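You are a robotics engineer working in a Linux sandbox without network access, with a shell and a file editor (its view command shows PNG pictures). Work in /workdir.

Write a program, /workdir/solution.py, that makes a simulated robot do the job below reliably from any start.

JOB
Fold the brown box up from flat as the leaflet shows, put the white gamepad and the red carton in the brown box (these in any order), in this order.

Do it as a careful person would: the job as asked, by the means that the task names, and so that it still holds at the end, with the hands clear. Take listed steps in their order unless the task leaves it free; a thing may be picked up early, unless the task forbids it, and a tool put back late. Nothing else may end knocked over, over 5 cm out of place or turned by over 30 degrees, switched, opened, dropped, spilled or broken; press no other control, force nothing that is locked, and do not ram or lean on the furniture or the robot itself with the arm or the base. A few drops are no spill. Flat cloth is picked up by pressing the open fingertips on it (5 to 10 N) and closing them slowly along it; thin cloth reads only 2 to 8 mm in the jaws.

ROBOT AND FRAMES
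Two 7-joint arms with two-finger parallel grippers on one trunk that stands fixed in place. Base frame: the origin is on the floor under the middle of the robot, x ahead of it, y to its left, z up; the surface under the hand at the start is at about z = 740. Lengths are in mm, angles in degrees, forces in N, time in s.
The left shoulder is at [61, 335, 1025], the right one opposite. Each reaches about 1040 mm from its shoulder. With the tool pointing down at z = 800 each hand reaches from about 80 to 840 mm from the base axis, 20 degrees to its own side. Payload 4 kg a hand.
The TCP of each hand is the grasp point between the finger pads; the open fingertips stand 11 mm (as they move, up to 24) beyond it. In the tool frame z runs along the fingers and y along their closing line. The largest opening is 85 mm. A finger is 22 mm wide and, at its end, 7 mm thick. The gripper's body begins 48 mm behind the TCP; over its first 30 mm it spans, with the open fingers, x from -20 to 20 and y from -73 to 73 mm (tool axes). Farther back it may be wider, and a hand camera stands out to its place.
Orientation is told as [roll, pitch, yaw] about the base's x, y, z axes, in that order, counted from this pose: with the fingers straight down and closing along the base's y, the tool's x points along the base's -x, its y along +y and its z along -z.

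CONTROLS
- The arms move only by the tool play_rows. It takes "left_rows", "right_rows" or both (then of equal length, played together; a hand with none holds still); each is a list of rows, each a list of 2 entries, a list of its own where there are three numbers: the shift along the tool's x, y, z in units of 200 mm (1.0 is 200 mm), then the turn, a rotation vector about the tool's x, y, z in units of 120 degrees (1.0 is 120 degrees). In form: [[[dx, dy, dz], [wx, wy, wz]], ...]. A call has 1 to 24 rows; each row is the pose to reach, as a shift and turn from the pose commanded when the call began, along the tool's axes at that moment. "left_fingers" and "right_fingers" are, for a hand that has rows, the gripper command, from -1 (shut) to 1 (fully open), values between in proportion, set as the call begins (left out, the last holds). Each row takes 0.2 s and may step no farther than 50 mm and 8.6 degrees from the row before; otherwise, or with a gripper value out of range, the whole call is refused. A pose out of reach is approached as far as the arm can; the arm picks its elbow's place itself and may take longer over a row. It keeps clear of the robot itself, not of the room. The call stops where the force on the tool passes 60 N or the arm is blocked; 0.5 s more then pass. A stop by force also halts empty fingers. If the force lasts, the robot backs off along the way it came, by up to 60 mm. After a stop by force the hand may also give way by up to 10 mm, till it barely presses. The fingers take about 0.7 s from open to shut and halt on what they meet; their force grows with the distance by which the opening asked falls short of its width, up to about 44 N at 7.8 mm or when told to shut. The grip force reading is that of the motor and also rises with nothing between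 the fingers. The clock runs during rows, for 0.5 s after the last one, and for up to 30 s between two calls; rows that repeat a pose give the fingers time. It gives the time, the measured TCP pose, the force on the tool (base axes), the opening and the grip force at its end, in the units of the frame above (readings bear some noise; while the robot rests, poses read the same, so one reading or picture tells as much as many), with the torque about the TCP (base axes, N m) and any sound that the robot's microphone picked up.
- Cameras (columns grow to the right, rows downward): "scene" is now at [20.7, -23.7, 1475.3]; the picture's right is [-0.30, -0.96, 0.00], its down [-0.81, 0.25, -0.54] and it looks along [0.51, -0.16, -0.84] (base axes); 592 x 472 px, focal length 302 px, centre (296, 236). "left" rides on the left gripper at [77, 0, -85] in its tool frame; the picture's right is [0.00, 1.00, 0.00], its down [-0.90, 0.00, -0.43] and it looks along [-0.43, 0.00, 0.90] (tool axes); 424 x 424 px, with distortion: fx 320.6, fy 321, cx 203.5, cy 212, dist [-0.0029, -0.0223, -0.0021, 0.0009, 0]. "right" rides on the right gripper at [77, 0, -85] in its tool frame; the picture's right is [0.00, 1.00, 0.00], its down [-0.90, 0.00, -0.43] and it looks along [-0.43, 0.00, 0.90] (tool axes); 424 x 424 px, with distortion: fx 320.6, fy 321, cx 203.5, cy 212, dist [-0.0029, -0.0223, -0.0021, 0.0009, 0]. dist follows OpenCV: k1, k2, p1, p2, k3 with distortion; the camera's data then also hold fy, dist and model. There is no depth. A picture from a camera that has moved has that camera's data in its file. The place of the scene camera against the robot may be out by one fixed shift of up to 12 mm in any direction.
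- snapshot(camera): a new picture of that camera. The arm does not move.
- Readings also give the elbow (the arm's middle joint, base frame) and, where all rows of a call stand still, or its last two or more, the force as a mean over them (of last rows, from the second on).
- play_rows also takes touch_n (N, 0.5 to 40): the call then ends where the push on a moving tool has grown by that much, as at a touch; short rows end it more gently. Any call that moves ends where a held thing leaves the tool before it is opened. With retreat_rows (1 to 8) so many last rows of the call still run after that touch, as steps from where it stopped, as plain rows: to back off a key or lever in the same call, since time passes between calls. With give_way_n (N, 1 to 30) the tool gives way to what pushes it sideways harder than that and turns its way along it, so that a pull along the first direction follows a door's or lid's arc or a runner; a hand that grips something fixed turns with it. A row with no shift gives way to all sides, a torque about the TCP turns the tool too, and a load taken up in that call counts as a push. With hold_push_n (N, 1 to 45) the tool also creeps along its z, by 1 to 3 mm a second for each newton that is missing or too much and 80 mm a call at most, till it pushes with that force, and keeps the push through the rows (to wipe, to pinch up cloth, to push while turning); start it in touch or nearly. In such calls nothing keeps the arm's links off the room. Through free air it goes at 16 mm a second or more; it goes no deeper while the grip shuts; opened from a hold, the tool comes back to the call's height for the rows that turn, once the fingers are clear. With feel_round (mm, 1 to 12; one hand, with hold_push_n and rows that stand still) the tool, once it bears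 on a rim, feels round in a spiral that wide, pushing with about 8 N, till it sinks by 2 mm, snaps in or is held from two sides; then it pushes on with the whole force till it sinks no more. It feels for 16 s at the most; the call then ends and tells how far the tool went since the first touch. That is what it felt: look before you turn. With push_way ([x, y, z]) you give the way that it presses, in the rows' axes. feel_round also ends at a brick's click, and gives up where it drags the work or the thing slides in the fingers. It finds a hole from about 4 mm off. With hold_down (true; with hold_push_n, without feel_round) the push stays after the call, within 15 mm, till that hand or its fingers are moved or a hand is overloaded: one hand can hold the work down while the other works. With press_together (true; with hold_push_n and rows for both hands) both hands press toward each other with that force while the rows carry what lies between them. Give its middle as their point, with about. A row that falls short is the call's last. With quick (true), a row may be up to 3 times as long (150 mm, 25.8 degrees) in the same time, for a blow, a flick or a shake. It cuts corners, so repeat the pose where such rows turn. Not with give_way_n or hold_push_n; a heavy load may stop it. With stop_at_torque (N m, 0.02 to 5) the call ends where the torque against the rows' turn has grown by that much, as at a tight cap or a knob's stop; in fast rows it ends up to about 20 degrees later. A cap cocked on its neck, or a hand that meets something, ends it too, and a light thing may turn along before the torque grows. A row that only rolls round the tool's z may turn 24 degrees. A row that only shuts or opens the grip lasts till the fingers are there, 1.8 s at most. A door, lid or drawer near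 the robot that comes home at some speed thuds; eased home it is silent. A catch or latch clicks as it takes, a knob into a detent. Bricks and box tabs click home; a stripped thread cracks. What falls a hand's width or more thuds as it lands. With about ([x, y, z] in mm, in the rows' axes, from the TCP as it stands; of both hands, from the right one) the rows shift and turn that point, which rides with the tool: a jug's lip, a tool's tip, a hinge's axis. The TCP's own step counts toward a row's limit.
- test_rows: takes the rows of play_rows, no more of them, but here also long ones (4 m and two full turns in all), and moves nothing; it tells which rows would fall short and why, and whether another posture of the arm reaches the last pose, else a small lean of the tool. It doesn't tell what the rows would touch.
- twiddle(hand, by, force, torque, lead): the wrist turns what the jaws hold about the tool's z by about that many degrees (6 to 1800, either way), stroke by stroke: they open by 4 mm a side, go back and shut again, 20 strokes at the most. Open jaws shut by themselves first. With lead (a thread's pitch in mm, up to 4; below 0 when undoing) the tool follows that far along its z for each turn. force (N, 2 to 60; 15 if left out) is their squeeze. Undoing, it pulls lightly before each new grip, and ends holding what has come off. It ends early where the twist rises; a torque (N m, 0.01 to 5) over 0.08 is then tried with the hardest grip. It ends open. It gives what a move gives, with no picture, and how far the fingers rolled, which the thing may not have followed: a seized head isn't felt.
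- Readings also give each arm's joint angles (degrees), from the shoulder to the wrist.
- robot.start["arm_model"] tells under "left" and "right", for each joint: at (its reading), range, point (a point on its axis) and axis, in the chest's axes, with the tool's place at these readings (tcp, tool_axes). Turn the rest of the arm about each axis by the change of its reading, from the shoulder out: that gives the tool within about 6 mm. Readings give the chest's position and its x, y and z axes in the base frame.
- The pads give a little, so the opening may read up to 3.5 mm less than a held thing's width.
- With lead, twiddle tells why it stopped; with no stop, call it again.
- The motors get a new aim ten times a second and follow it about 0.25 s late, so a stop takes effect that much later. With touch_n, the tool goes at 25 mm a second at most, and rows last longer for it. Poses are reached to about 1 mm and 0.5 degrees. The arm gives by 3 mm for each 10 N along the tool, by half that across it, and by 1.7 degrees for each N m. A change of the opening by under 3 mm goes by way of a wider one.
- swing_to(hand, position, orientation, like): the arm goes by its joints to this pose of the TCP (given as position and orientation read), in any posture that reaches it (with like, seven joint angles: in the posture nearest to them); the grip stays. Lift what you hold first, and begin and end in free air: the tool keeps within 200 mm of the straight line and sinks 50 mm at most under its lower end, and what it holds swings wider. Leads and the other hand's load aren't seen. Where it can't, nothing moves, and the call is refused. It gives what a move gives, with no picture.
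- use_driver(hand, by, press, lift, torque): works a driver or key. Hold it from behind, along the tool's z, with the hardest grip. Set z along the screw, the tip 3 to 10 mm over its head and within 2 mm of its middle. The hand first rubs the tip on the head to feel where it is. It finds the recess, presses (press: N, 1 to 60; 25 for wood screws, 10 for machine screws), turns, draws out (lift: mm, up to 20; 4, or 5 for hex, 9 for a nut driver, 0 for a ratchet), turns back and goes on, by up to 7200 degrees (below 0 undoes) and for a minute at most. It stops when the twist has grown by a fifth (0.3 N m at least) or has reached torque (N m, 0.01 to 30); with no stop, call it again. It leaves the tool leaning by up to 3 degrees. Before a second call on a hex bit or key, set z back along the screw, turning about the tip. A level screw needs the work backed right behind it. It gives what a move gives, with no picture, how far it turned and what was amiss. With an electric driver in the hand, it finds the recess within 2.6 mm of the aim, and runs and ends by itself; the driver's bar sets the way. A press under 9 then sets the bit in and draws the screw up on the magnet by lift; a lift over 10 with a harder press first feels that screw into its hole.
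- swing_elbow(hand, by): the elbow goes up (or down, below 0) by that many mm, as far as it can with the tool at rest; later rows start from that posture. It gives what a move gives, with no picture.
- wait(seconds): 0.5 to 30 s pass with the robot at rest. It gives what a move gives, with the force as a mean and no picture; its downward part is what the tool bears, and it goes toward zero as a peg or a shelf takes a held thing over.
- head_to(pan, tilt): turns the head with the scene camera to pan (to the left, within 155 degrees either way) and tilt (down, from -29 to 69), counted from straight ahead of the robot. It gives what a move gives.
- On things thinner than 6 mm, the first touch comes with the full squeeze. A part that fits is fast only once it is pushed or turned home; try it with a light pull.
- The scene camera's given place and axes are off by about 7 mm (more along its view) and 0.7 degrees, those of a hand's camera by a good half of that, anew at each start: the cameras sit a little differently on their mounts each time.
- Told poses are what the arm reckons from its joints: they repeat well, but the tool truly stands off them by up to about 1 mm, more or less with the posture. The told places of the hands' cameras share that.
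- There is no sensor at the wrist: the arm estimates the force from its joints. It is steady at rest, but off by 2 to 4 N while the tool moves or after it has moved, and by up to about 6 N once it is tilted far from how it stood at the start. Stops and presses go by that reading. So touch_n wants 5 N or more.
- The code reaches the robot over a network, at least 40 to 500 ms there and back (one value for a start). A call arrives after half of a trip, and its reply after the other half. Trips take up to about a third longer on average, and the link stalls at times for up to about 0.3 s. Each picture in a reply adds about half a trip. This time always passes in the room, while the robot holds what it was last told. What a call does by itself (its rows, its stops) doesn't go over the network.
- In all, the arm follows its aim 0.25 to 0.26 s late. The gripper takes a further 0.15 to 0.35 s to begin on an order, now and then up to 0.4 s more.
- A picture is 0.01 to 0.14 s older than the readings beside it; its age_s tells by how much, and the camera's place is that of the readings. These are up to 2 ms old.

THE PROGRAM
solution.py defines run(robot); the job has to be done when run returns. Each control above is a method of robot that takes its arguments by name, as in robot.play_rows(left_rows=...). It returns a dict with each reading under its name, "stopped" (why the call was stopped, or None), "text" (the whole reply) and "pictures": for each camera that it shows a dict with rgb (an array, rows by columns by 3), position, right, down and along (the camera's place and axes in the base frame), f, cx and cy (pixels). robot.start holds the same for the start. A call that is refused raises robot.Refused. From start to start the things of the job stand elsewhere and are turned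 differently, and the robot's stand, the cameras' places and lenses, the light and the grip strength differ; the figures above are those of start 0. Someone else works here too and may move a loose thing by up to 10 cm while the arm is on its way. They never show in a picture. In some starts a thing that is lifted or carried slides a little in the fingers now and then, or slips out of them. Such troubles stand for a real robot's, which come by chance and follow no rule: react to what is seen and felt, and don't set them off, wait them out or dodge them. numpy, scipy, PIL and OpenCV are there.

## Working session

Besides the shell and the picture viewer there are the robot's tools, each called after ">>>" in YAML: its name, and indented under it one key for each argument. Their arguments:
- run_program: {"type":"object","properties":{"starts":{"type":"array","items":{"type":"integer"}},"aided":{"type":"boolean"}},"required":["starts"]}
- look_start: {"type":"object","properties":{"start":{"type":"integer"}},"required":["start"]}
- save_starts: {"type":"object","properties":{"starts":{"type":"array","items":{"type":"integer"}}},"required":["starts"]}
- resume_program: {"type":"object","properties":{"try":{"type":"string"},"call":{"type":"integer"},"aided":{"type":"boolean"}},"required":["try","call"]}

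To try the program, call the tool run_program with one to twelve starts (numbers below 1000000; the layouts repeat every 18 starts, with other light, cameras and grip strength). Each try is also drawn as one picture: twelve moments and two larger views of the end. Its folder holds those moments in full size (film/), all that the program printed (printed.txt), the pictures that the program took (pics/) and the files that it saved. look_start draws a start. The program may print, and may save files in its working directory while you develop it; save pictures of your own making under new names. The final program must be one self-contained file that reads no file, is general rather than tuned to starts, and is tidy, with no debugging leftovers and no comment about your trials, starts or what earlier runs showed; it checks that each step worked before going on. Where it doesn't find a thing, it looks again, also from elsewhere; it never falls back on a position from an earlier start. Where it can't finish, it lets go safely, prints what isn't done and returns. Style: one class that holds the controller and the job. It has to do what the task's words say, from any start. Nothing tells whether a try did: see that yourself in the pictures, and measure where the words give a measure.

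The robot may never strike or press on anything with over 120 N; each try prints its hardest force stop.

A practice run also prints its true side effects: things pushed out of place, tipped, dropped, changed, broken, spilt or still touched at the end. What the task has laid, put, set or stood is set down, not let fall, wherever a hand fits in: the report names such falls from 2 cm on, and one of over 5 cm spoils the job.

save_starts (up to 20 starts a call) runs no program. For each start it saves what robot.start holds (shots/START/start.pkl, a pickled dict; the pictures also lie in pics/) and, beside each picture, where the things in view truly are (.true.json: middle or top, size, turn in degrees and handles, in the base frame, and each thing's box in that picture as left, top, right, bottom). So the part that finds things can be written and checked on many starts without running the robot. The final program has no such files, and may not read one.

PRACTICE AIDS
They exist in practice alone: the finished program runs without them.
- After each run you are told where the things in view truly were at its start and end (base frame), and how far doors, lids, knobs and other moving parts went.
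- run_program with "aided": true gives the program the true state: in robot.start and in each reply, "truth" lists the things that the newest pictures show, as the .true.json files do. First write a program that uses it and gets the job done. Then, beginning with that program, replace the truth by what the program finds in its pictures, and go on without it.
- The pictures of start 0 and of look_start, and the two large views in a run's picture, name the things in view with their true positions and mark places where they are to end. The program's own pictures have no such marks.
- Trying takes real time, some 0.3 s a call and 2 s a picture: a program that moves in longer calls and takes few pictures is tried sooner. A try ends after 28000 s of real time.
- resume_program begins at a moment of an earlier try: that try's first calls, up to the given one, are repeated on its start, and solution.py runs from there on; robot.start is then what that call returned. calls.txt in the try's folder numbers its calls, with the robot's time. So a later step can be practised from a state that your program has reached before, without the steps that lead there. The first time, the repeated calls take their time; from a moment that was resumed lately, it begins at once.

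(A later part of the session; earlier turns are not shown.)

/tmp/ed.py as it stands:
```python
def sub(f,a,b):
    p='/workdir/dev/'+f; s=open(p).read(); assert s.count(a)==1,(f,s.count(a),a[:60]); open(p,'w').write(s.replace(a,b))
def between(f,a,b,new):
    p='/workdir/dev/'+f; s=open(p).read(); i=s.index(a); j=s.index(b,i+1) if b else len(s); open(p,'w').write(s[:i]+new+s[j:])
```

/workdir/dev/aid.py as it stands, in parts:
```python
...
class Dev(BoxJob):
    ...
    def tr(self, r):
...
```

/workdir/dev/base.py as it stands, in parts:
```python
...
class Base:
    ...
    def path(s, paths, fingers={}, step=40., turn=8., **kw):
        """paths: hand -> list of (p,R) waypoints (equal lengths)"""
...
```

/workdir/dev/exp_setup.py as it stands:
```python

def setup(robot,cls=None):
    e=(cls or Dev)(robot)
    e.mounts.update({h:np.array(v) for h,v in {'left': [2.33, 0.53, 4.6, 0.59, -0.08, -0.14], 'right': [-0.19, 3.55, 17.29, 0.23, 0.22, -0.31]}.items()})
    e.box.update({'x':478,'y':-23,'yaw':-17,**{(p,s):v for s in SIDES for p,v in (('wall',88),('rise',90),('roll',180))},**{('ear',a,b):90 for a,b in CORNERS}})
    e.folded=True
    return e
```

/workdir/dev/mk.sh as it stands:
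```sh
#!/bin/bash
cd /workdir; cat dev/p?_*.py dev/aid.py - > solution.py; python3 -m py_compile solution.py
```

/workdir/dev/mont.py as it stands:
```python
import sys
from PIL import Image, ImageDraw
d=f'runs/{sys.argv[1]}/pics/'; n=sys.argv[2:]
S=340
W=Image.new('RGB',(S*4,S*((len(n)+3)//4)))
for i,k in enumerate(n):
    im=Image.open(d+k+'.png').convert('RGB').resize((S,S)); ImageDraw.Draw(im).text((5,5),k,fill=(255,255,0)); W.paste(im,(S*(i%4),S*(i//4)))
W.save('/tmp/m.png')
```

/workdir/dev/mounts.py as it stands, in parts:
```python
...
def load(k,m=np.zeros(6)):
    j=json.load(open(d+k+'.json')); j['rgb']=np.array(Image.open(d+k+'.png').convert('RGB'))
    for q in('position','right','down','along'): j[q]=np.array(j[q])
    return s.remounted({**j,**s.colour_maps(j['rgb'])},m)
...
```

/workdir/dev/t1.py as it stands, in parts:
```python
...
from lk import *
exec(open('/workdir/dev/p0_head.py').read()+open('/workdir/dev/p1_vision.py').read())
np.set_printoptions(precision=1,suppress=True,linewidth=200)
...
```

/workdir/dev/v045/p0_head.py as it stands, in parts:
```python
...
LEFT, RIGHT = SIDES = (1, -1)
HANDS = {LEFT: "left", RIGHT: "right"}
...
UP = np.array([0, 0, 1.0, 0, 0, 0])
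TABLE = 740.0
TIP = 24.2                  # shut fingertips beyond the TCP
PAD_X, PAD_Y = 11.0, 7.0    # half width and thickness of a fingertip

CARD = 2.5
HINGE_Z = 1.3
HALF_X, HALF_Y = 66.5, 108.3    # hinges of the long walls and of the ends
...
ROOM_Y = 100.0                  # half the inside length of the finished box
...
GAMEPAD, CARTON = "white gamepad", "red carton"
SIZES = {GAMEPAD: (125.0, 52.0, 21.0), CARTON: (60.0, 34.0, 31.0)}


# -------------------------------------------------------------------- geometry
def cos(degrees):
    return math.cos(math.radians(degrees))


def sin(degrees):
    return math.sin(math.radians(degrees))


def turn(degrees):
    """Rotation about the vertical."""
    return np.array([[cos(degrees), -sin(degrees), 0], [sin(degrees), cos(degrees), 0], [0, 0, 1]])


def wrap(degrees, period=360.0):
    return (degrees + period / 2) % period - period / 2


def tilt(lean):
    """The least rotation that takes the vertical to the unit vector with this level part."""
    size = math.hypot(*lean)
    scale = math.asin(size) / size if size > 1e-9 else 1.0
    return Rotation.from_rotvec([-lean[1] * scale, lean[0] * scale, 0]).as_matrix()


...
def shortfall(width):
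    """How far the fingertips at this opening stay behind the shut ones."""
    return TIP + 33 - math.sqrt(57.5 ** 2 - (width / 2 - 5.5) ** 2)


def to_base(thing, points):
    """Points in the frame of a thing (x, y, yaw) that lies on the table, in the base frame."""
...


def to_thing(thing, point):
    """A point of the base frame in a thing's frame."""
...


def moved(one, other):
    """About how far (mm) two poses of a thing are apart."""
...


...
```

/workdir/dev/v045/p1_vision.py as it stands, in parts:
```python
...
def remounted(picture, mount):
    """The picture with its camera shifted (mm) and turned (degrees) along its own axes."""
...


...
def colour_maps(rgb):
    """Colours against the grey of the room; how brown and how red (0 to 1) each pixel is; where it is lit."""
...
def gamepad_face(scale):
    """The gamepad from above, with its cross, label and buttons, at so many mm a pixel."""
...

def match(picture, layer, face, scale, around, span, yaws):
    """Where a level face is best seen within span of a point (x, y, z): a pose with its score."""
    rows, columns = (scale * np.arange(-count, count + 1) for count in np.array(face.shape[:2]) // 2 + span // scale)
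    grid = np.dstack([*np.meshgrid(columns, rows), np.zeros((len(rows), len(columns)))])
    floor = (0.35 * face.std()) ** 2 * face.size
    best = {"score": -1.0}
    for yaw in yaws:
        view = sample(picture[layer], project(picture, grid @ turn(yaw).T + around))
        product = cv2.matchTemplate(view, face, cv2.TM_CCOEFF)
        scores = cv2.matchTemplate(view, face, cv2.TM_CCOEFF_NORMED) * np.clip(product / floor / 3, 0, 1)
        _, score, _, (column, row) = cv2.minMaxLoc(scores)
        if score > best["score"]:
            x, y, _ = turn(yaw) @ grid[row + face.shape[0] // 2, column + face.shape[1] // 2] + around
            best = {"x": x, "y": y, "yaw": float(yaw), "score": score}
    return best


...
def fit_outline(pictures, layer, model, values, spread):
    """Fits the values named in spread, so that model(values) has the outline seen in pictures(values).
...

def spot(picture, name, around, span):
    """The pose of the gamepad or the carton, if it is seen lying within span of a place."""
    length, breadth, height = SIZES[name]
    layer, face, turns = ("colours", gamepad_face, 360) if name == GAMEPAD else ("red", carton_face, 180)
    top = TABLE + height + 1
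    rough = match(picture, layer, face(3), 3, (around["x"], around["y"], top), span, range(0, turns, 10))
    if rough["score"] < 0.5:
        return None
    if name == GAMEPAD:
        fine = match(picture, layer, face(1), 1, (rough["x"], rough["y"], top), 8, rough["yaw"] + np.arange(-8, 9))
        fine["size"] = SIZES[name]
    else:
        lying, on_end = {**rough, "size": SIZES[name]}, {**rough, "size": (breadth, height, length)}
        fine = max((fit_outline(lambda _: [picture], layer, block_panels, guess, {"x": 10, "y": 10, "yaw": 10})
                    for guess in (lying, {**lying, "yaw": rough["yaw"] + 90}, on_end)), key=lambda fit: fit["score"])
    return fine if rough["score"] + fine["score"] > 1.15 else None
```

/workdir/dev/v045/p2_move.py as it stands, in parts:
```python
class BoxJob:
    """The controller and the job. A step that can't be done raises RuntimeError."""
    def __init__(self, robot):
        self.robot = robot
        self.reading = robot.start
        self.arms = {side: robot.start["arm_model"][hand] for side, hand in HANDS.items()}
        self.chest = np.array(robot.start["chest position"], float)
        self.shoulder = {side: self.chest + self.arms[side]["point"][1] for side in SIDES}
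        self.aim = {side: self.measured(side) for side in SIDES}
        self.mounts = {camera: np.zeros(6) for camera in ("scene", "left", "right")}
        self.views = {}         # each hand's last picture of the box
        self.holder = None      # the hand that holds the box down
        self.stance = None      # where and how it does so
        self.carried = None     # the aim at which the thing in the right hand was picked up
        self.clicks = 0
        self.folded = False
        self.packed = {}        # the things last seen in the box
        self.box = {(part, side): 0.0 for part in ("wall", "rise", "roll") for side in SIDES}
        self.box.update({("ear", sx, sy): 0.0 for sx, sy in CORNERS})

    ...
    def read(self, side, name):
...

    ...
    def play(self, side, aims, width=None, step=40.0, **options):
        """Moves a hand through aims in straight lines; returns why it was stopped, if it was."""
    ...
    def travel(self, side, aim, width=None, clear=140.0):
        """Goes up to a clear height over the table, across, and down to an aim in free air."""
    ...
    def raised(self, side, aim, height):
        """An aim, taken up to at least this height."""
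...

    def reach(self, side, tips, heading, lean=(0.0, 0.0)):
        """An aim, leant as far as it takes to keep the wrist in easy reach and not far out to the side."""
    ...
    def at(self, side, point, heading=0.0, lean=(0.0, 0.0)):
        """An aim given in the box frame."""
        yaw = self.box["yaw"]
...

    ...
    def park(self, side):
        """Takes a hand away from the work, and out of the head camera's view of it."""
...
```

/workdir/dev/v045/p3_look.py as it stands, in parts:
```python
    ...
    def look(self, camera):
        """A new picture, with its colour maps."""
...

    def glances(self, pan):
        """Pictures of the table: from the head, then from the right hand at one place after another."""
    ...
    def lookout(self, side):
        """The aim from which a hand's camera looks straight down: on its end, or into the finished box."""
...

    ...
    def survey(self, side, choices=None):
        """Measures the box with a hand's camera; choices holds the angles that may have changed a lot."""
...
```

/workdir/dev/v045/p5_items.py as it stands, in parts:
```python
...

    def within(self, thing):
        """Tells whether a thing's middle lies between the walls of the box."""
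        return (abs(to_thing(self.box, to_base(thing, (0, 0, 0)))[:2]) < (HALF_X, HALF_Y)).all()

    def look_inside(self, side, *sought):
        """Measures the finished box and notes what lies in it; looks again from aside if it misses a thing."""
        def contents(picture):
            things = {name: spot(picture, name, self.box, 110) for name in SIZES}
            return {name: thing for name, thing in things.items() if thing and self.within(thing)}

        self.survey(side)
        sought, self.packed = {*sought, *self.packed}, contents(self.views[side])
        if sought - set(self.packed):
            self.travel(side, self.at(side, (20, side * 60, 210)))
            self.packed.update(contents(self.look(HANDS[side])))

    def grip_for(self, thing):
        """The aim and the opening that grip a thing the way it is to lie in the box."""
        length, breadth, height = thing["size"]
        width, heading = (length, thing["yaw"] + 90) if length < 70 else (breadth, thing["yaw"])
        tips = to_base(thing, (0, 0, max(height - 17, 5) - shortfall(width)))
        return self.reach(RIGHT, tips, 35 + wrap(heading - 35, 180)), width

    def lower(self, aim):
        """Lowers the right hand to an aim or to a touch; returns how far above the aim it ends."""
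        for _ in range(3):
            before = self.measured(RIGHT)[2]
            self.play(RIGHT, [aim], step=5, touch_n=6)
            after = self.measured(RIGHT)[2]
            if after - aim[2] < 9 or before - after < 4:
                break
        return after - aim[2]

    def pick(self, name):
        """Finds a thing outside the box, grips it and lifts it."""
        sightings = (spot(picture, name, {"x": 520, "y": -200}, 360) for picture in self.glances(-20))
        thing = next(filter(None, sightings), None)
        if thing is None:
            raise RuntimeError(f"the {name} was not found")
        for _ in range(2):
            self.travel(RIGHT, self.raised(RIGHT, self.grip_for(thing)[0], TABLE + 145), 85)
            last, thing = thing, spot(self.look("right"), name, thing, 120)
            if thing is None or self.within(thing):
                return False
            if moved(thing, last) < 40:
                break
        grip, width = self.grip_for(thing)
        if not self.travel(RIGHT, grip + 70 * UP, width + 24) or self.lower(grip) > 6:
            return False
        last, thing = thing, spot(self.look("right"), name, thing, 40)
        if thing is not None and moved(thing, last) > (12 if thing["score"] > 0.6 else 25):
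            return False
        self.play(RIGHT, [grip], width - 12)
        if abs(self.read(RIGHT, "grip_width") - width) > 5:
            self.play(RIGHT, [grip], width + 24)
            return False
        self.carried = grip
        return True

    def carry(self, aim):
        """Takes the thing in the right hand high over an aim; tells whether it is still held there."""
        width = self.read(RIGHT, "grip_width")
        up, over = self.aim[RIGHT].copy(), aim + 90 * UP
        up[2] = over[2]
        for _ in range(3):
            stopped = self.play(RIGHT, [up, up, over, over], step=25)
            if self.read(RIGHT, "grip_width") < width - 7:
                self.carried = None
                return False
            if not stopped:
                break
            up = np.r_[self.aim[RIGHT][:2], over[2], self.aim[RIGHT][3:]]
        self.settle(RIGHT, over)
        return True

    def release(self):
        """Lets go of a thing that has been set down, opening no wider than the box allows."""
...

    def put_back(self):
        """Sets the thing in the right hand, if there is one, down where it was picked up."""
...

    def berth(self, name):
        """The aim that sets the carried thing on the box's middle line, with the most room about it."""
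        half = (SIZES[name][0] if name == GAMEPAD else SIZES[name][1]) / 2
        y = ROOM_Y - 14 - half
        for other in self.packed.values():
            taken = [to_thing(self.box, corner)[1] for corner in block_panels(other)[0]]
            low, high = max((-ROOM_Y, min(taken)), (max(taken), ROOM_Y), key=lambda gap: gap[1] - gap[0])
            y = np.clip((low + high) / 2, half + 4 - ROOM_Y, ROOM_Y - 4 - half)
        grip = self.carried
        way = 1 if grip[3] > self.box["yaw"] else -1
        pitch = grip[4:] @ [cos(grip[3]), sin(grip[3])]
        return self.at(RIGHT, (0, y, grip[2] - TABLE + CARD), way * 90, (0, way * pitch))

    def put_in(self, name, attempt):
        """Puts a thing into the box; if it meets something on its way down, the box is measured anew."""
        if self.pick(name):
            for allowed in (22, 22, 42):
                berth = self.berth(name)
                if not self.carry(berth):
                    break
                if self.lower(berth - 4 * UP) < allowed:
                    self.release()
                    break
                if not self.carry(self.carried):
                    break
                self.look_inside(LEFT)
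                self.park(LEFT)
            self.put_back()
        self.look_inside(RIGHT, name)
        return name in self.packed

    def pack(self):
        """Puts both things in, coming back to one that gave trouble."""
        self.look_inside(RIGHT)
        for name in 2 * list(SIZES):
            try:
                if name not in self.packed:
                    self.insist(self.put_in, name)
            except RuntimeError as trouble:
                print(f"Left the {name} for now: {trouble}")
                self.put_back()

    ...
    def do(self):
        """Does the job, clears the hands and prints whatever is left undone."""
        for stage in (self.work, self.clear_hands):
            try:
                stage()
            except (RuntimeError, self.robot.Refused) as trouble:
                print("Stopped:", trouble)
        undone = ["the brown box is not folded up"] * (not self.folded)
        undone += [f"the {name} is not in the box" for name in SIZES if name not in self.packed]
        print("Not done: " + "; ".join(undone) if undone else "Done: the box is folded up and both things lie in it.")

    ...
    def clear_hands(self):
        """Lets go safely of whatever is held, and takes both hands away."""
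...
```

```bash
cd /workdir && cut -c1-170 runs/053_start58212/log.txt | sed 's/ q3.*R\[[^]]*\]//' | tail -28; python3 dev/mont.py 053_start58212 $(ls runs/053_start58212/pics | grep png | sed 's/.png//' | tail -8)
```

```text
545 swing:run r [-34.7   0.9 220. ] e1.0 F[ 0.4 -0.2 -0.4] w85.3 [ 1.8  7.7 -0.2]
545 travel:run r [-34.7   0.9 220. ] e1.0 F[ 0.4 -0.2 -0.4] w85.3 [ 1.8  7.7 -0.2]
547 swing:run r [ -14.3 -155.6  219.7] e1.0 F[0.9 0.4 0.9] w85.3 [ 1.8  7.7 -0.2]
547 travel:run r [ -14.3 -155.6  219.7] e1.0 F[0.9 0.4 0.9] w85.3 [ 1.8  7.7 -0.2]
552 swing:park r [  50.2 -282.5  280. ] e0.4 F[ 0.8  0.7 -0.3] w85.3 [ 1.8  7.7 -0.2]
552 travel:park r [  50.2 -282.5  280. ] e0.4 F[ 0.8  0.7 -0.3] w85.3 [ 1.8  7.7 -0.2]
553 travel:run r [  49.4 -289.9  280.1] e0.6 F[0.1 1.3 0.9] w75.9 [0. 0. 0.]
560 swing:run r [  32.6 -165.4  139.6] e0.9 F[ 2.1 -0.1 -0.1] w75.9 [0. 0. 0.]
561 travel:run r [  32.4 -165.7   71. ] e0.8 F[-0.8  0.3 -0.1] w75.9 [0. 0. 0.]
565 lower r [  32.4 -165.4    9.2] e0.0 F[ 1.  -0.4  1.3] w75.9 [ 0.3 -1.   0. ]
567 run r [  35.5 -163.6   17.8] e9.3 F[ 3.3  1.  16. ] w43.2 [ 6.   0.8 -6. ]
568 carry r [  33.1 -166.    30.7] e0.0 F[ 0.   0.6 -1. ] w39.2 [ 6.   0.8 -6. ] !stopped in row 3 (right h
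572 carry r [  86.9 -314.3   91. ] e0.9 F[ 0.9 -0.6  1.5] w40.0 [ 6.   0.8 -6. ]
576 lower r [  86.4 -314.7   -1.7] e0.0 F[0.5 0.8 0.7] w40.0 [ 6.   0.8 -6. ]
578 run r [  86.4 -314.7   -1.7] e0.0 F[0.9 1.  0.5] w69.9 [ 6.   0.8 -6. ]
580 release r [  86.4 -314.7   -1.7] e0.0 F[1.2 1.  0.9] w77.2 [ 6.   0.8 -6. ]
581 release r [  86.7 -314.6   68.3] e0.3 F[-0.3 -0.8  0.6] w77.2 [ 6.   0.8 -6. ]
583 travel:survey r [  87.3 -314.7  139.7] e1.0 F[1.5 0.3 0.4] w85.3 [ 6.   0.8 -6. ]
594 swing:survey r [-34.2  -0.2 219.9] e0.8 F[ 1.5 -0.9  0. ] w85.3 [ 6.   0.8 -6. ]
594 travel:survey r [-34.2  -0.2 219.9] e0.8 F[ 1.5 -0.9  0. ] w85.3 [ 6.   0.8 -6. ]
  LOOK 8 r t594 s0.99 [2.6 3.6 0.2] est F88 N90 L[90 90|90 180] R[90 90|94 180] true F87 N89 L[90 90|90 90 89] R[90 90|90 93 86]
  ITEM 9 white gamepad [ 454.7 -195.   123. ] s0.75 ([454.0, -188.0, 752.0], 122.0, 0)
598 travel:pick r [-37.3  -1.9 219.8] e0.9 F[ 2.3 -0.3  1.3] w85.3 [2.6 3.6 0.2]
608 swing:pick r [  46.1 -169.1  144.4] e1.4 F[ 0.9 -0.4  1.7] w85.3 [2.6 3.6 0.2]
608 travel:pick r [  46.1 -169.1  144.4] e1.4 F[ 0.9 -0.4  1.7] w85.3 [2.6 3.6 0.2]
  ITEM 10 white gamepad [ 454.3 -188.3  122. ] s0.81 ([454.0, -188.0, 752.0], 122.0, 0)
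611 travel:pick r [  41.9 -163.5   70.6] e0.9 F[-0.2  1.5 -0.5] w75.9 [2.6 3.6 0.2]
615 lower r [  43.  -162.7    8.6] e0.0 F[1.5 1.4 2. ] w75.9 [2.6 3.6 0.2]
```

View /tmp/m.png

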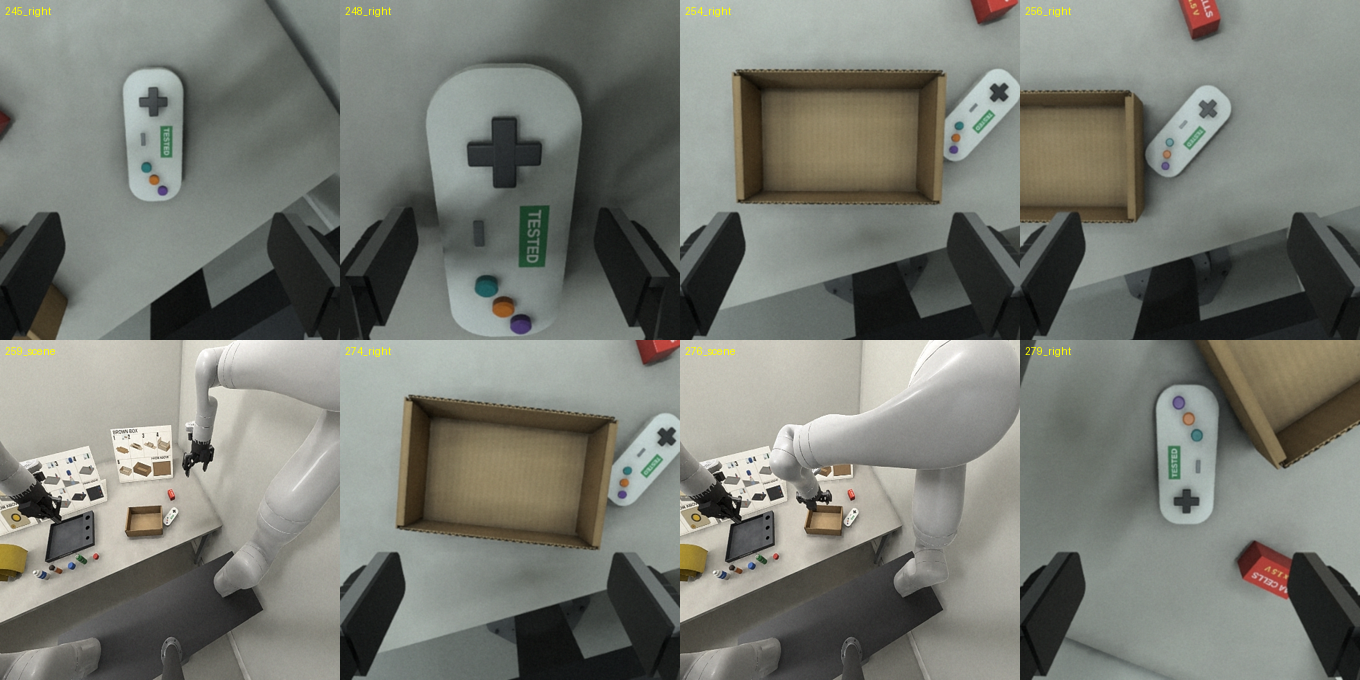

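```bash
cd /workdir && cat dev/ed.py && python3 - <<'E'
import sys; sys.path.insert(0,'dev')
from ed import sub
sub('p5_items.py','''    def pick(self, name):
''','''    def make_room(self, thing):
        """Slides the box away from a thing that lies too close for the open hand, by pushing a wall from inside."""
        place = to_thing(self.box, to_base(thing, (0, 0, 0)))[:2]
        gaps = abs(place) - (HALF_X, HALF_Y)
        way = -np.sign(place) * (gaps == gaps.max())
        touch = np.array([HALF_X - PAD_X, ROOM_Y - PAD_Y])
        start, end = (self.at(RIGHT, (*way * (touch + push), 40)) for push in (-20, 75 - gaps.max()))
        if self.travel(RIGHT, start, 0):
            self.play(RIGHT, [end, end, start], step=8)

    def pick(self, name):
''')
E
cat > dev/exp_drop.py <<'E'
def run(robot):
    out=sys.stdout; sys.stdout=open('log.txt','w',buffering=1)
    e=setup(robot); name=GAMEPAD
    def truth(tag):
        e.park(RIGHT); e.look('scene')
        t=e.T[name]; B=e.T['brown box']; e.box.update(x=B['centre'][0],y=B['centre'][1],yaw=B['yaw']%180-90)
        print(tag,e.n,to_thing(e.box,t['centre']),wrap(t['yaw']-e.box['yaw'],180),t['tilt'],B['centre'],B['yaw'],file=out)
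        return dict(x=t['centre'][0],y=t['centre'][1],yaw=t['yaw'],size=(125,52,t['centre'][2]-TABLE+10))
    try:
        e.look_inside(RIGHT)
        for x,y,dy in ((10,-135,-20),(-20,-118,25),(10,-92,10),(0,-70,-10),(0,-52,5),(-30,-140,45)):
            assert e.pick(name)
            b=e.berth(name); a=e.at(RIGHT,(x,y,b[2]-TABLE),b[3]-e.box['yaw']+dy)
            e.carry(a); e.play(RIGHT,[e.aim[RIGHT]]*3,85); e.carried=None
            e.travel(RIGHT,e.lookout(RIGHT)); e.look('right')
            e.travel(RIGHT,e.at(RIGHT,(x-35,y,220),lean=(-sin(20),0))); e.look('right')
            t=truth((x,y,dy))
            if not e.within(t): e.make_room(t); t=truth('  room')
            g,w=BoxJob.grip_for(e,t)
            e.travel(RIGHT,g+70*UP,w+16); print('  short',e.lower(g),file=out); e.play(RIGHT,[e.aim[RIGHT]],w-12)
            print('  width',e.read(RIGHT,'grip_width'),file=out)
            a=np.r_[470,-344,g[2:]]; e.carry(a); e.lower(a-4*UP); e.play(RIGHT,[e.aim[RIGHT]]*3,70); e.release()
            e.look_inside(RIGHT)
        e.put_in(name,0)
    except Exception: traceback.print_exc(file=out)
    sys.stdout=out
E
cat dev/exp_setup.py dev/exp_drop.py | dev/mk.sh
```

```text
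def sub(f,a,b):
    p='/workdir/dev/'+f; s=open(p).read(); assert s.count(a)==1,(f,s.count(a),a[:60]); open(p,'w').write(s.replace(a,b))
def between(f,a,b,new):
    p='/workdir/dev/'+f; s=open(p).read(); i=s.index(a); j=s.index(b,i+1) if b else len(s); open(p,'w').write(s[:i]+new+s[j:])
```

>>> resume_program:
  try: "048_start58212"
  call: 201
  aided: true

```text
start 58212: the program ran to its end; ended at 1051 s after 225 calls; force stops 0; side effects: none; picture: runs/054_start58212/film.png
truly, at the start (base frame, mm): brown box middle [477.0, -23.0, 741.0], turned 73.0 degrees; white gamepad middle [464.0, -344.0, 752.0], turned 137.0 degrees; brown box inside top [473.0, -22.0, 743.0], turned 73.0 degrees; red carton middle [598.0, -240.0, 755.0], turned -177.0 degrees; brown box right outer wall middle [517.0, 111.0, 741.0], turned to 0.0 degrees (shut 90.0, open 0.0); brown box left inner wall middle [417.0, -223.0, 741.0], turned to 0.0 degrees (shut 90.0, open 0.0); brown box right wall top middle [527.0, 145.0, 741.0], turned to 0.0 degrees (shut 90.0, open 0.0); brown box right front ear middle [608.0, 79.0, 741.0], turned to 0.0 degrees (shut 90.0, open 0.0); brown box left front ear middle [531.0, -180.0, 741.0], turned to 0.0 degrees (shut 90.0, open 0.0); brown box left wall top middle [427.0, -190.0, 741.0], turned to 0.0 degrees (shut 90.0, open 0.0); brown box right inner wall middle [537.0, 178.0, 741.0], turned to 0.0 degrees (shut 90.0, open 0.0); brown box right back ear middle [423.0, 134.0, 741.0], turned to 0.0 degrees (shut 90.0, open 0.0); brown box front wall middle [571.0, -51.0, 741.0], turned to 0.0 degrees (shut 90.0, open 0.0); brown box left outer wall middle [437.0, -157.0, 741.0], turned to 0.0 degrees (shut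 90.0, open 0.0); brown box back wall middle [383.0, 5.0, 741.0], turned to 0.0 degrees (shut 90.0, open 0.0); brown box left back ear middle [346.0, -124.0, 741.0], turned to 0.0 degrees (shut 90.0, open 0.0)
truly, at the end (base frame, mm): brown box middle [510.0, 86.0, 741.0], turned 70.0 degrees; white gamepad middle [516.0, 107.0, 755.0], turned -110.0 degrees; brown box inside top [506.0, 87.0, 743.0], turned 70.0 degrees; red carton middle [598.0, -240.0, 755.0], turned -177.0 degrees; brown box back wall middle [447.0, 109.0, 773.0], turned to 89.0 degrees (shut 90.0, open 0.0); brown box left wall top middle [474.0, -13.0, 804.0], turned to 92.7 degrees (shut 90.0, open 0.0); brown box right wall top middle [545.0, 185.0, 804.0], turned to 90.5 degrees (shut 90.0, open 0.0); brown box left back ear middle [439.0, 0.0, 772.0], turned to 89.6 degrees (shut 90.0, open 0.0); brown box left inner wall middle [475.0, -10.0, 773.0], turned to 86.6 degrees (shut 90.0, open 0.0); brown box right back ear middle [511.0, 197.0, 772.0], turned to 89.6 degrees (shut 90.0, open 0.0); brown box right inner wall middle [544.0, 181.0, 773.0], turned to 88.8 degrees (shut 90.0, open 0.0); brown box front wall middle [574.0, 63.0, 773.0], turned to 87.1 degrees (shut 90.0, open 0.0); brown box left outer wall middle [473.0, -16.0, 773.0], turned to 89.6 degrees (shut 90.0, open 0.0); brown box right outer wall middle [547.0, 188.0, 773.0], turned to 89.5 degrees (shut 90.0, open 0.0); brown box left front ear middle [510.0, -26.0, 773.0], turned to 89.6 degrees (shut 90.0, open 0.0); brown box right front ear middle [581.0, 172.0, 773.0], turned to 89.6 degrees (shut 90.0, open 0.0)
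truly, parts that move: brown box right outer wall turns from 90 (shut) to 0 (open) degrees: 0 at the start, 0 to 89.5 on the way, 89.5 at the end; brown box left inner wall turns from 90 (shut) to 0 (open) degrees: 0 at the start, 0 to 86.6 on the way, 86.6 at the end; brown box right wall top turns from 90 (shut) to 0 (open) degrees: 0 at the start, 0 to 90.5 on the way, 90.5 at the end; brown box right front ear turns from 90 (shut) to 0 (open) degrees: 0 at the start, 0 to 89.6 on the way, 89.6 at the end; brown box left front ear turns from 90 (shut) to 0 (open) degrees: 0 at the start, 0 to 89.6 on the way, 89.6 at the end; brown box left wall top turns from 90 (shut) to 0 (open) degrees: 0 at the start, 0 to 93.1 on the way, 92.7 at the end; brown box right inner wall turns from 90 (shut) to 0 (open) degrees: 0 at the start, 0 to 88.8 on the way, 88.8 at the end; brown box right back ear turns from 90 (shut) to 0 (open) degrees: 0 at the start, 0 to 89.6 on the way, 89.6 at the end
(10, -135, -20) 7 [  22.3 -168.4   12. ] 42.0 0 [479.0, -19.0, 741.0] 74.0
  room 8 [  25.  -187.9   12. ] 43.0 0 [485.0, 0.0, 741.0] 73.0
  short -0.02113548844761226
  width 52.1
(-20, -118, 25) 15 [ -65.  -143.3   12. ] -22.0 0 [485.0, 2.0, 741.0] 73.0
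  room 16 [ -60.6 -189.    12. ] -21.0 0 [497.0, 45.0, 741.0] 72.0
  short 0.07868021890215005
  width 52.1
(10, -92, 10) 23 [  2.5 -46.5  46. ] 88.0 31 [497.0, 45.0, 741.0] 72.0
  short -0.5215040742531301
  width 52.4
(0, -70, -10) 30 [ -2.3 -51.2  47. ] 80.0 33 [497.0, 45.0, 741.0] 72.0
  short -0.021467215554594077
  width 53.2
(0, -52, 5) 37 [ -4.1 -45.5  46. ] -85.0 31 [497.0, 45.0, 741.0] 72.0
  short -0.12131978109778174
  width 52.4
(-30, -140, 45) 44 [ -74.1 -147.2   12. ] 10.0 0 [497.0, 47.0, 741.0] 71.0
  room 45 [ -70.4 -189.5   12. ] 11.0 0 [510.0, 86.0, 741.0] 70.0
  short 0.27856964308762144
  width 52.1
```

```bash
cd /workdir && cp dev/v045/solution.py solution.py
```

```text
(no output)
```

```bash
cd /workdir && python3 - <<'E'
import sys; sys.path.insert(0,'dev')
from ed import sub, between
sub('p1_vision.py','''def match(picture, layer, face, scale, around, span, yaws):
    """Where a level face is best seen within span of a point (x, y, z): a pose with its score."""''',
'''def match(picture, layer, face, scale, around, span, yaws, pitch=0):
    """Where a face, pitched along its x, is best seen within span of a point (x, y, z): a pose with its score."""''')
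sub('p1_vision.py','''np.zeros((len(rows), len(columns)))])
''','''np.zeros((len(rows), len(columns)))]) @ tilt((sin(pitch), 0)).T
''')
sub('p1_vision.py','''"yaw": float(yaw), "score": score}''','''"yaw": float(yaw), "pitch": pitch, "score": score}''')
between('p1_vision.py','def spot(',None,'''def fit_gamepad(picture, rough):
    """The pose of a roughly seen gamepad, which lies flat or is propped on the rim of the box."""
    length, breadth, thickness = SIZES[GAMEPAD]
    sight = to_base(rough, (0, 0, thickness + 1)) - picture["eye"]

    def fit(pitch):
        rise = (length / 2 + CARD) * abs(sin(pitch))
        middle = picture["eye"] + sight * (1 + rise / sight[2])
        pose = match(picture, "colours", gamepad_face(1), 1, middle, 12, rough["yaw"] + np.arange(-12, 13), pitch)
        return {**pose, "size": (length, breadth, thickness + rise)}

    return max(map(fit, (0, PROPPED, -PROPPED)), key=lambda pose: pose["score"] - 0.05 * bool(pose["pitch"]))


def fit_carton(picture, rough):
    """The pose of a roughly seen carton, which lies flat or stands on end."""
    length, breadth, height = SIZES[CARTON]
    lying, on_end = {**rough, "size": SIZES[CARTON]}, {**rough, "size": (breadth, height, length)}
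    return max((fit_outline(lambda _: [picture], "red", block_panels, guess, {"x": 10, "y": 10, "yaw": 10})
                for guess in (lying, {**lying, "yaw": rough["yaw"] + 90}, on_end)), key=lambda pose: pose["score"])


def spot(picture, name, around, span):
    """The pose of the gamepad or the carton, if it is seen within span of a place."""
    layer, face, turns, fit = {GAMEPAD: ("colours", gamepad_face, 360, fit_gamepad),
                               CARTON: ("red", carton_face, 180, fit_carton)}[name]
    top = (around["x"], around["y"], TABLE + SIZES[name][2] + 1)
    rough = match(picture, layer, face(3), 3, top, span, range(0, turns, 10))
    if rough["score"] < 0.5:
        return None
    fine = fit(picture, rough)
    return fine if rough["score"] + fine["score"] > 1.15 else None


''')
sub('p0_head.py','''CARTON: (60.0, 34.0, 31.0)}
''','''CARTON: (60.0, 34.0, 31.0)}
PROPPED = 32                # the pitch of a gamepad with one end on the rim
''')
E
diff <(cat dev/p?_*.py dev/run_final.py) dev/v045/solution.py | grep -c . ; cat dev/p?_*.py dev/run_final.py > /tmp/new.py; grep -n -B4 "^class BoxJob" /tmp/new.py
cat > dev/t_lean.py <<'E'
import sys,pickle,glob,numpy as np
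sys.path.insert(0,'/tmp'); import new as s
from multiprocessing import Pool
def one(f):
    d=pickle.load(open(f,'rb')); t=d['T'].get(s.GAMEPAD)
    if not t or not ({'look_inside','pick','<genexpr>','run','truth'}&set(d['by'][-4:])): return
    p=s.remounted({**d['pic'],**s.colour_maps(d['pic']['rgb'])},d['mount'])
    r=s.match(p,'colours',s.gamepad_face(3),3,(*t['centre'][:2],762),70,range(0,360,10))
    g=s.fit_gamepad(p,r); P=s.PROPPED; s.PROPPED=0; g0=s.fit_gamepad(p,r); s.PROPPED=P
    return f[5:].replace('_start',' ').replace('/look_',' ')[:-4],d['cam'],t['tilt'],round(r['score'],2),round(g0['score'],2),round(g['score'],2),g['pitch'],round(np.hypot(g['x']-t['centre'][0],g['y']-t['centre'][1])),round(s.wrap(g['yaw']-t['yaw'],180))
if __name__=='__main__':
    fs=sorted(f for a in sys.argv[1:] for f in glob.glob(f'runs/{a}_*/look_*.pkl'))
    R=[r for r in Pool().map(one,fs) if r]
    print(len(R),'looks; flat & seen',sum(r[2]<10 and r[3]>=.5 for r in R))
    for r in R:
        if r[2]>10 or (r[6] and r[3]>=.42): print(r)
E
OMP_NUM_THREADS=1 python3 dev/t_lean.py 054 043 044
```

```text
72
377-    fine = fit(picture, rough)
378-    return fine if rough["score"] + fine["score"] > 1.15 else None
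379-
380-
381:class BoxJob:
227 looks; flat & seen 137
('054 58212 21', 'right', 31, 0.74, 0.75, 0.85, 32, 5, 0)
('054 58212 22', 'right', 31, 0.63, 0.61, 0.85, 32, 3, 0)
('054 58212 23', 'scene', 31, 0.6, 0.57, 0.57, 0, 22, 26)
('054 58212 28', 'right', 33, 0.69, 0.74, 0.85, 32, 5, 0)
('054 58212 29', 'right', 33, 0.67, 0.64, 0.85, 32, 3, 0)
('054 58212 30', 'scene', 33, 0.6, 0.56, 0.56, 0, 23, 28)
('054 58212 35', 'right', 31, 0.7, 0.75, 0.84, 32, 5, -1)
('054 58212 36', 'right', 31, 0.67, 0.68, 0.84, 32, 4, -1)
('054 58212 37', 'scene', 31, 0.62, 0.58, 0.58, 0, 22, 23)
```

```bash
cd /workdir && python3 - <<'E'
import sys; sys.path.insert(0,'dev')
from ed import sub, between
between('p5_items.py','    def within(','    def look_inside(','''    def gaps(self, thing):
        """How far a thing's middle is outside the long walls, and outside the ends."""
        return abs(to_thing(self.box, to_base(thing, (0, 0, 0)))[:2]) - (HALF_X, HALF_Y)

    def within(self, thing):
        return self.gaps(thing).max() < 0

    def packed(self, name):
        """Tells whether a thing was last seen lying flat in the box."""
        return name in self.contents and not self.contents[name]["pitch"]

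''')
between('p5_items.py','    def look_inside(','    def lower(','''    def look_inside(self, side, *sought):
        """Measures the finished box and notes what is in it; looks again from aside if it misses a thing."""
        def contents(picture):
            things = {name: spot(picture, name, self.box, 110) for name in SIZES}
            return {name: thing for name, thing in things.items() if thing and self.within(thing)}

        self.survey(side)
        sought, self.contents = {*sought, *self.contents}, contents(self.views[side])
        if sought - set(self.contents):
            self.travel(side, self.at(side, (20, side * 60, 210)))
            self.contents.update(contents(self.look(HANDS[side])))

    def grip_for(self, thing):
        """The aim and the opening that grip a thing the way it is to lie in the box."""
        length, breadth, height = thing["size"]
        width, heading = (length, thing["yaw"] + 90) if length < 70 else (breadth, thing["yaw"])
        normal = turn(thing["yaw"]) @ [sin(thing["pitch"]), 0, cos(thing["pitch"])]
        tips = to_base(thing, (0, 0, height)) - (min(height - 5, 17) + shortfall(width)) * normal
        return self.reach(RIGHT, tips, 35 + wrap(heading - 35, 180), normal[:2]), width

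''')
between('p5_items.py','    def make_room(','    def carry(','''    def make_room(self, thing):
        """Slides the box away from a thing that lies too close for the open hand, by pushing a wall from inside."""
        gaps = self.gaps(thing)
        way = -np.sign(to_thing(self.box, to_base(thing, (0, 0, 0)))[:2]) * (gaps == gaps.max())
        touch = np.array([HALF_X - PAD_X, ROOM_Y - PAD_Y])
        start, end = (self.at(RIGHT, (*way * (touch + push), 40)) for push in (-20, HAND_Y + 10 - gaps.max()))
        if self.travel(RIGHT, start, 0):
            self.play(RIGHT, [end, end, start], step=8)

    def approach(self, name):
        """Finds a thing and brings the right hand over it; returns its pose as seen from there, if it is seen."""
        sightings = (spot(picture, name, {"x": 520, "y": -200}, 360) for picture in self.glances(-20))
        thing = self.contents.get(name) or next(filter(None, sightings), None)
        if thing is None:
            raise RuntimeError(f"the {name} was not found")
        for _ in range(2):
            self.travel(RIGHT, self.raised(RIGHT, self.grip_for(thing)[0], TABLE + 145), 85)
            last, thing = thing, spot(self.look("right"), name, thing, 120)
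            if thing is None or moved(thing, last) < 40:
                break
        return thing

    def pick(self, name):
        """Grips a thing, on the table or where it has fallen into the box; tells whether it is held."""
        thing = self.approach(name)
        if thing is None:
            return False
        if 0 < self.gaps(thing).max() < HAND_Y:
            self.make_room(thing)
            return False
        grip, width = self.grip_for(thing)
        opening = width + (14 if self.within(thing) else 24)
        if not self.travel(RIGHT, grip + 70 * UP, opening) or self.lower(grip) > 6:
            return False
        now = spot(self.look("right"), name, thing, 40)
        if now is not None and moved(now, thing) > (12 if now["score"] > 0.6 else 25):
            return False
        self.play(RIGHT, [grip], width - 12)
        if abs(self.read(RIGHT, "grip_width") - width) > 5:
            self.play(RIGHT, [grip], opening)
            return False
        self.carried = self.grip_for({**thing, "size": SIZES[name], "pitch": 0})[0] if thing["pitch"] else grip
        self.contents.pop(name, None)
        return True

''')
sub('p5_items.py','for other in self.packed.values():','for other in self.contents.values():')
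between('p5_items.py','    def put_in(','    def pack(','''    def lay(self, name):
        """Sets the carried thing down in the box; if it meets something on its way down, the box is measured anew."""
        for allowed in (22, 22, 42):
            berth = self.berth(name)
            if not self.carry(berth):
                break
            if self.lower(berth - 4 * UP) < allowed:
                self.release()
                return True
            if not self.carry(self.carried):
                break
            self.look_inside(LEFT)
            self.park(LEFT)
        self.put_back()
        return False

    def put_in(self, name, attempt):
        """Puts a thing into the box. One that fell in counts only if it lies flat and the hand can't take it up."""
        mishap = self.pick(name) and not self.lay(name)
        self.look_inside(RIGHT, name)
        return self.packed(name) and not mishap

''')
sub('p5_items.py','                if name not in self.packed:','                if not self.packed(name):')
sub('p5_items.py','for name in SIZES if name not in self.packed]','for name in SIZES if not self.packed(name)]')
sub('p2_move.py','self.packed = {}        # the things','self.contents = {}      # the things')
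sub('p0_head.py','''thickness of a fingertip
''','''thickness of a fingertip
HAND_Y = 70.0               # half width of the open hand
''')
E
grep -n "packed\|carried" dev/p?_*.py | cut -c1-150
```

```text
dev/p2_move.py:15:        self.carried = None     # the aim at which the thing in the right hand was picked up
dev/p5_items.py:10:    def packed(self, name):
dev/p5_items.py:85:        self.carried = self.grip_for({**thing, "size": SIZES[name], "pitch": 0})[0] if thing["pitch"] else grip
dev/p5_items.py:97:                self.carried = None
dev/p5_items.py:109:        self.carried = None
dev/p5_items.py:113:        grip = self.carried
dev/p5_items.py:119:        """The aim that sets the carried thing on the box's middle line, with the most room about it."""
dev/p5_items.py:126:        grip = self.carried
dev/p5_items.py:132:        """Sets the carried thing down in the box; if it meets something on its way down, the box is measured anew."""
dev/p5_items.py:140:            if not self.carry(self.carried):
dev/p5_items.py:151:        return self.packed(name) and not mishap
dev/p5_items.py:158:                if not self.packed(name):
dev/p5_items.py:174:        undone += [f"the {name} is not in the box" for name in SIZES if not self.packed(name)]
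```

```bash
cd /workdir && cat > dev/exp_drop2.py <<'E'
class Dropper(Dev):
    def state(self,tag,name):
        self.tr(self.reading); t=self.T[name]; B=self.T['brown box']; b=dict(x=B['centre'][0],y=B['centre'][1],yaw=B['yaw']%180-90)
        print(tag,name[:3],self.n,to_thing(b,t['centre']).round(),wrap(t['yaw']-b['yaw'],180),t['tilt'],file=self.out)
    def lay(self,name):
        if not DROPS[name]:
            ok=super().lay(name); print('  lay',ok,file=self.out); return ok
        x,y,dy=DROPS[name].pop(0); print('drop',x,y,dy,file=self.out)
        b=self.berth(name); self.carry(self.at(RIGHT,(x,y,b[2]-TABLE),b[3]-self.box['yaw']+dy))
        self.play(RIGHT,[self.aim[RIGHT]]*3,85); self.carried=None
        return False
    def put_in(self,name,attempt):
        ok=super().put_in(name,attempt); self.state(f'  {attempt} {ok}',name); return ok
def run(robot):
    out=sys.stdout; sys.stdout=open('log.txt','w',buffering=1)
    e=setup(robot,Dropper); e.out=out
    try: e.pack(); e.clear_hands()
    except Exception: traceback.print_exc(file=out)
    sys.stdout=out; print([e.packed(n) for n in SIZES])
E
(cat dev/exp_setup.py dev/exp_drop2.py; echo 'DROPS={GAMEPAD:[(-20,-118,25),(10,-88,15),(3,0,3)],CARTON:[(5,-112,15),(5,-98,5)]}') | dev/mk.sh
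```

```text
(no output)
```

>>> resume_program:
  try: "048_start58212"
  call: 201
  aided: true

```text
start 58212: the program ran to its end; ended at 831 s after 142 calls; force stops 0; side effects: return cells was dropped, not set down; white gamepad was let fall 4 cm into its place; red carton was let fall 7 cm into its place; picture: runs/055_start58212/film.png
truly, at the start (base frame, mm): brown box middle [477.0, -23.0, 741.0], turned 73.0 degrees; white gamepad middle [464.0, -344.0, 752.0], turned 137.0 degrees; brown box inside top [473.0, -22.0, 743.0], turned 73.0 degrees; red carton middle [598.0, -240.0, 755.0], turned -177.0 degrees; brown box right outer wall middle [517.0, 111.0, 741.0], turned to 0.0 degrees (shut 90.0, open 0.0); brown box left inner wall middle [417.0, -223.0, 741.0], turned to 0.0 degrees (shut 90.0, open 0.0); brown box right wall top middle [527.0, 145.0, 741.0], turned to 0.0 degrees (shut 90.0, open 0.0); brown box right front ear middle [608.0, 79.0, 741.0], turned to 0.0 degrees (shut 90.0, open 0.0); brown box left front ear middle [531.0, -180.0, 741.0], turned to 0.0 degrees (shut 90.0, open 0.0); brown box left wall top middle [427.0, -190.0, 741.0], turned to 0.0 degrees (shut 90.0, open 0.0); brown box right inner wall middle [537.0, 178.0, 741.0], turned to 0.0 degrees (shut 90.0, open 0.0); brown box right back ear middle [423.0, 134.0, 741.0], turned to 0.0 degrees (shut 90.0, open 0.0); brown box front wall middle [571.0, -51.0, 741.0], turned to 0.0 degrees (shut 90.0, open 0.0); brown box left outer wall middle [437.0, -157.0, 741.0], turned to 0.0 degrees (shut 90.0, open 0.0); brown box back wall middle [383.0, 5.0, 741.0], turned to 0.0 degrees (shut 90.0, open 0.0); brown box left back ear middle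 [346.0, -124.0, 741.0], turned to 0.0 degrees (shut 90.0, open 0.0)
truly, at the end (base frame, mm): brown box middle [502.0, 67.0, 741.0], turned 70.0 degrees; white gamepad middle [499.0, 32.0, 755.0], turned 85.0 degrees; brown box inside top [499.0, 69.0, 743.0], turned 70.0 degrees; red carton middle [443.0, 6.0, 773.0], turned 26.0 degrees; swab tube middle [405.0, 354.0, 780.0], turned -90.0 degrees; red tube cap middle [405.0, 291.0, 750.0], turned 90.0 degrees; brown box right wall top middle [538.0, 166.0, 804.0], turned to 90.5 degrees (shut 90.0, open 0.0); blue spray cap middle [405.0, 417.0, 753.0], turned 90.0 degrees; dusting brush middle [405.0, 480.0, 777.0], turned -90.0 degrees; brown box right outer wall middle [540.0, 169.0, 773.0], turned to 89.5 degrees (shut 90.0, open 0.0); brown box right inner wall middle [537.0, 163.0, 773.0], turned to 88.8 degrees (shut 90.0, open 0.0); black tray middle [570.0, 425.0, 754.0], turned -90.0 degrees; brown box back wall middle [439.0, 90.0, 773.0], turned to 89.0 degrees (shut 90.0, open 0.0); pocket spray middle [405.0, 543.0, 783.0], turned -90.0 degrees; brown box left wall top middle [467.0, -32.0, 804.0], turned to 92.9 degrees (shut 90.0, open 0.0); brown box left outer wall middle [465.0, -35.0, 773.0], turned to 89.6 degrees (shut 90.0, open 0.0)
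truly, parts that move: brown box right outer wall turns from 90 (shut) to 0 (open) degrees: 0 at the start, 0 to 89.5 on the way, 89.5 at the end; brown box left inner wall turns from 90 (shut) to 0 (open) degrees: 0 at the start, 0 to 86.5 on the way, 86.5 at the end; brown box right wall top turns from 90 (shut) to 0 (open) degrees: 0 at the start, 0 to 90.5 on the way, 90.5 at the end; brown box right front ear turns from 90 (shut) to 0 (open) degrees: 0 at the start, 0 to 89.6 on the way, 89.6 at the end; brown box left front ear turns from 90 (shut) to 0 (open) degrees: 0 at the start, 0 to 89.6 on the way, 89.6 at the end; brown box left wall top turns from 90 (shut) to 0 (open) degrees: 0 at the start, 0 to 93.1 on the way, 92.9 at the end; brown box right inner wall turns from 90 (shut) to 0 (open) degrees: 0 at the start, 0 to 88.8 on the way, 88.8 at the end; brown box right back ear turns from 90 (shut) to 0 (open) degrees: 0 at the start, 0 to 89.6 on the way, 89.6 at the end
drop -20 -118 25
  0 False whi 6 [ -37. -162.   12.] -33.0 0
  1 False whi 11 [ -33. -194.   12.] -32.0 0
drop 10 -88 15
  2 False whi 15 [  7. -54.  48.] -77.0 34
  3 False whi 17 [  7. -54.  48.] -77.0 34
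  4 False whi 19 [  7. -54.  48.] -77.0 34
  5 False whi 21 [  7. -54.  48.] -77.0 34
  6 False whi 23 [  7. -54.  48.] -77.0 34
  7 False whi 25 [  7. -54.  48.] -77.0 34
drop 5 -112 15
  0 False red 30 [   6. -135.   17.] 1.0 90
  1 False red 36 [  15. -193.   17.] 3.0 90
drop 5 -98 5
  2 False red 40 [-35. -78.  33.] 12.0 90
  3 True red 43 [-35. -78.  33.] 46.0 90
[True, True]
```

```bash
cd /workdir && cp dev/v045/solution.py solution.py
```

```text
(no output)
```

```bash
cd /workdir && sed 's/ q3.*R\[[^]]*\]//; s/ est F.*//' runs/055_start58212/log.txt | cut -c1-210 > /tmp/l.txt; awk '/LOOK 15 /,/LOOK 17 /' /tmp/l.txt; echo ...; awk '/LOOK 40 /,0' /tmp/l.txt | head -16; python3 - <<'E'
import pickle
from PIL import Image
W=Image.new('RGB',(340*4,340))
for i,n in enumerate((15,16,40,41)):
    W.paste(Image.fromarray(pickle.load(open(f'/workdir/runs/055_start58212/look_{n:02d}.pkl','rb'))['pic']['rgb']).resize((340,340)),(340*i,0))
W.save('/tmp/m.png')
E
```

```text
  LOOK 15 r t600 s0.89 [2.8 3.9 0.4]
STEP put_in ('white gamepad', 2) False t600
  ITEM 15 white gamepad [474.7 -39.9  85. ] s0.84 ([476.0, -45.0, 788.0], 85.0, 34)
601 travel:approach r [-34.6   0.5 219.4] e0.9 F[ 1.3 -0.1  1.5] w85.3 [2.8 3.9 0.4]
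608 swing:approach r [ 10.4 -56.2 144.4] e0.8 F[2.1 0.3 2.1] w85.3 [2.8 3.9 0.4]
608 travel:approach r [ 10.4 -56.2 144.4] e0.8 F[2.1 0.3 2.1] w85.3 [2.8 3.9 0.4]
610 travel:survey r [ 10.5 -56.2 144.6] e0.7 F[ 2.2 -0.1  2.2] w85.3 [2.8 3.9 0.4]
616 swing:survey r [-34.3  -0.  219.7] e0.7 F[ 2.3 -0.6  1.4] w85.3 [2.8 3.9 0.4]
616 travel:survey r [-34.3  -0.  219.7] e0.7 F[ 2.3 -0.6  1.4] w85.3 [2.8 3.9 0.4]
  LOOK 17 r t616 s0.89 [2.9 3.4 0.5]
...
  LOOK 40 r t796 s1.00 [2.5 2.5 0.4]
STEP put_in ('red carton', 2) False t796
  ITEM 40 red carton [438.7   6.3  69.5] s1.00 ([443.0, 6.0, 773.0], -8.0, 90)
798 travel:approach r [-34.4  -0.2 219.5] e0.5 F[ 2.  -0.8  0.2] w85.3 [2.5 2.5 0.4]
800 swing:approach r [-35.2 -76.5 144.4] e0.8 F[ 1.7  1.3 -0.1] w85.3 [2.5 2.5 0.4]
800 travel:approach r [-35.2 -76.5 144.4] e0.8 F[ 1.7  1.3 -0.1] w85.3 [2.5 2.5 0.4]
  ITEM 41 red carton [436.4   9.5 160. ] s1.00 ([443.0, 6.0, 773.0], -8.0, 90)
801 travel:approach r [-35.2 -76.5 144.4] e0.7 F[ 1.2  1.6 -0.4] w85.3 [2.5 2.5 0.4]
807 swing:approach r [-38.3 -73.9 144.9] e0.7 F[ 2.2  0.5 -0.6] w85.3 [2.5 2.5 0.4]
807 travel:approach r [-38.3 -73.9 144.9] e0.7 F[ 2.2  0.5 -0.6] w85.3 [2.5 2.5 0.4]
  ITEM 42 red carton [440.2   4.1  70.4] s0.75 ([443.0, 6.0, 773.0], -8.0, 90)
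808 travel:pick r [-38.3 -73.9 144.9] e0.7 F[ 2.   0.6 -0.3] w48.1 [2.5 2.5 0.4]
814 swing:pick r [-33.  -77.6 139.6] e0.8 F[3.4 1.6 1.5] w48.1 [2.5 2.5 0.4]
815 travel:pick r [-33.2 -78.1 112. ] e0.4 F[0.7 0.4 1.5] w48.1 [2.5 2.5 0.4]
818 lower r [-32.9 -77.5  62.4] e0.0 F[1.6 0.8 1.3] w48.3 [2.5 2.5 0.4]
820 lower r [-33.  -77.3  62.4] e0.0 F[ 0.8 -0.8  1.8] w48.3 [2.5 2.5 0.4]
```

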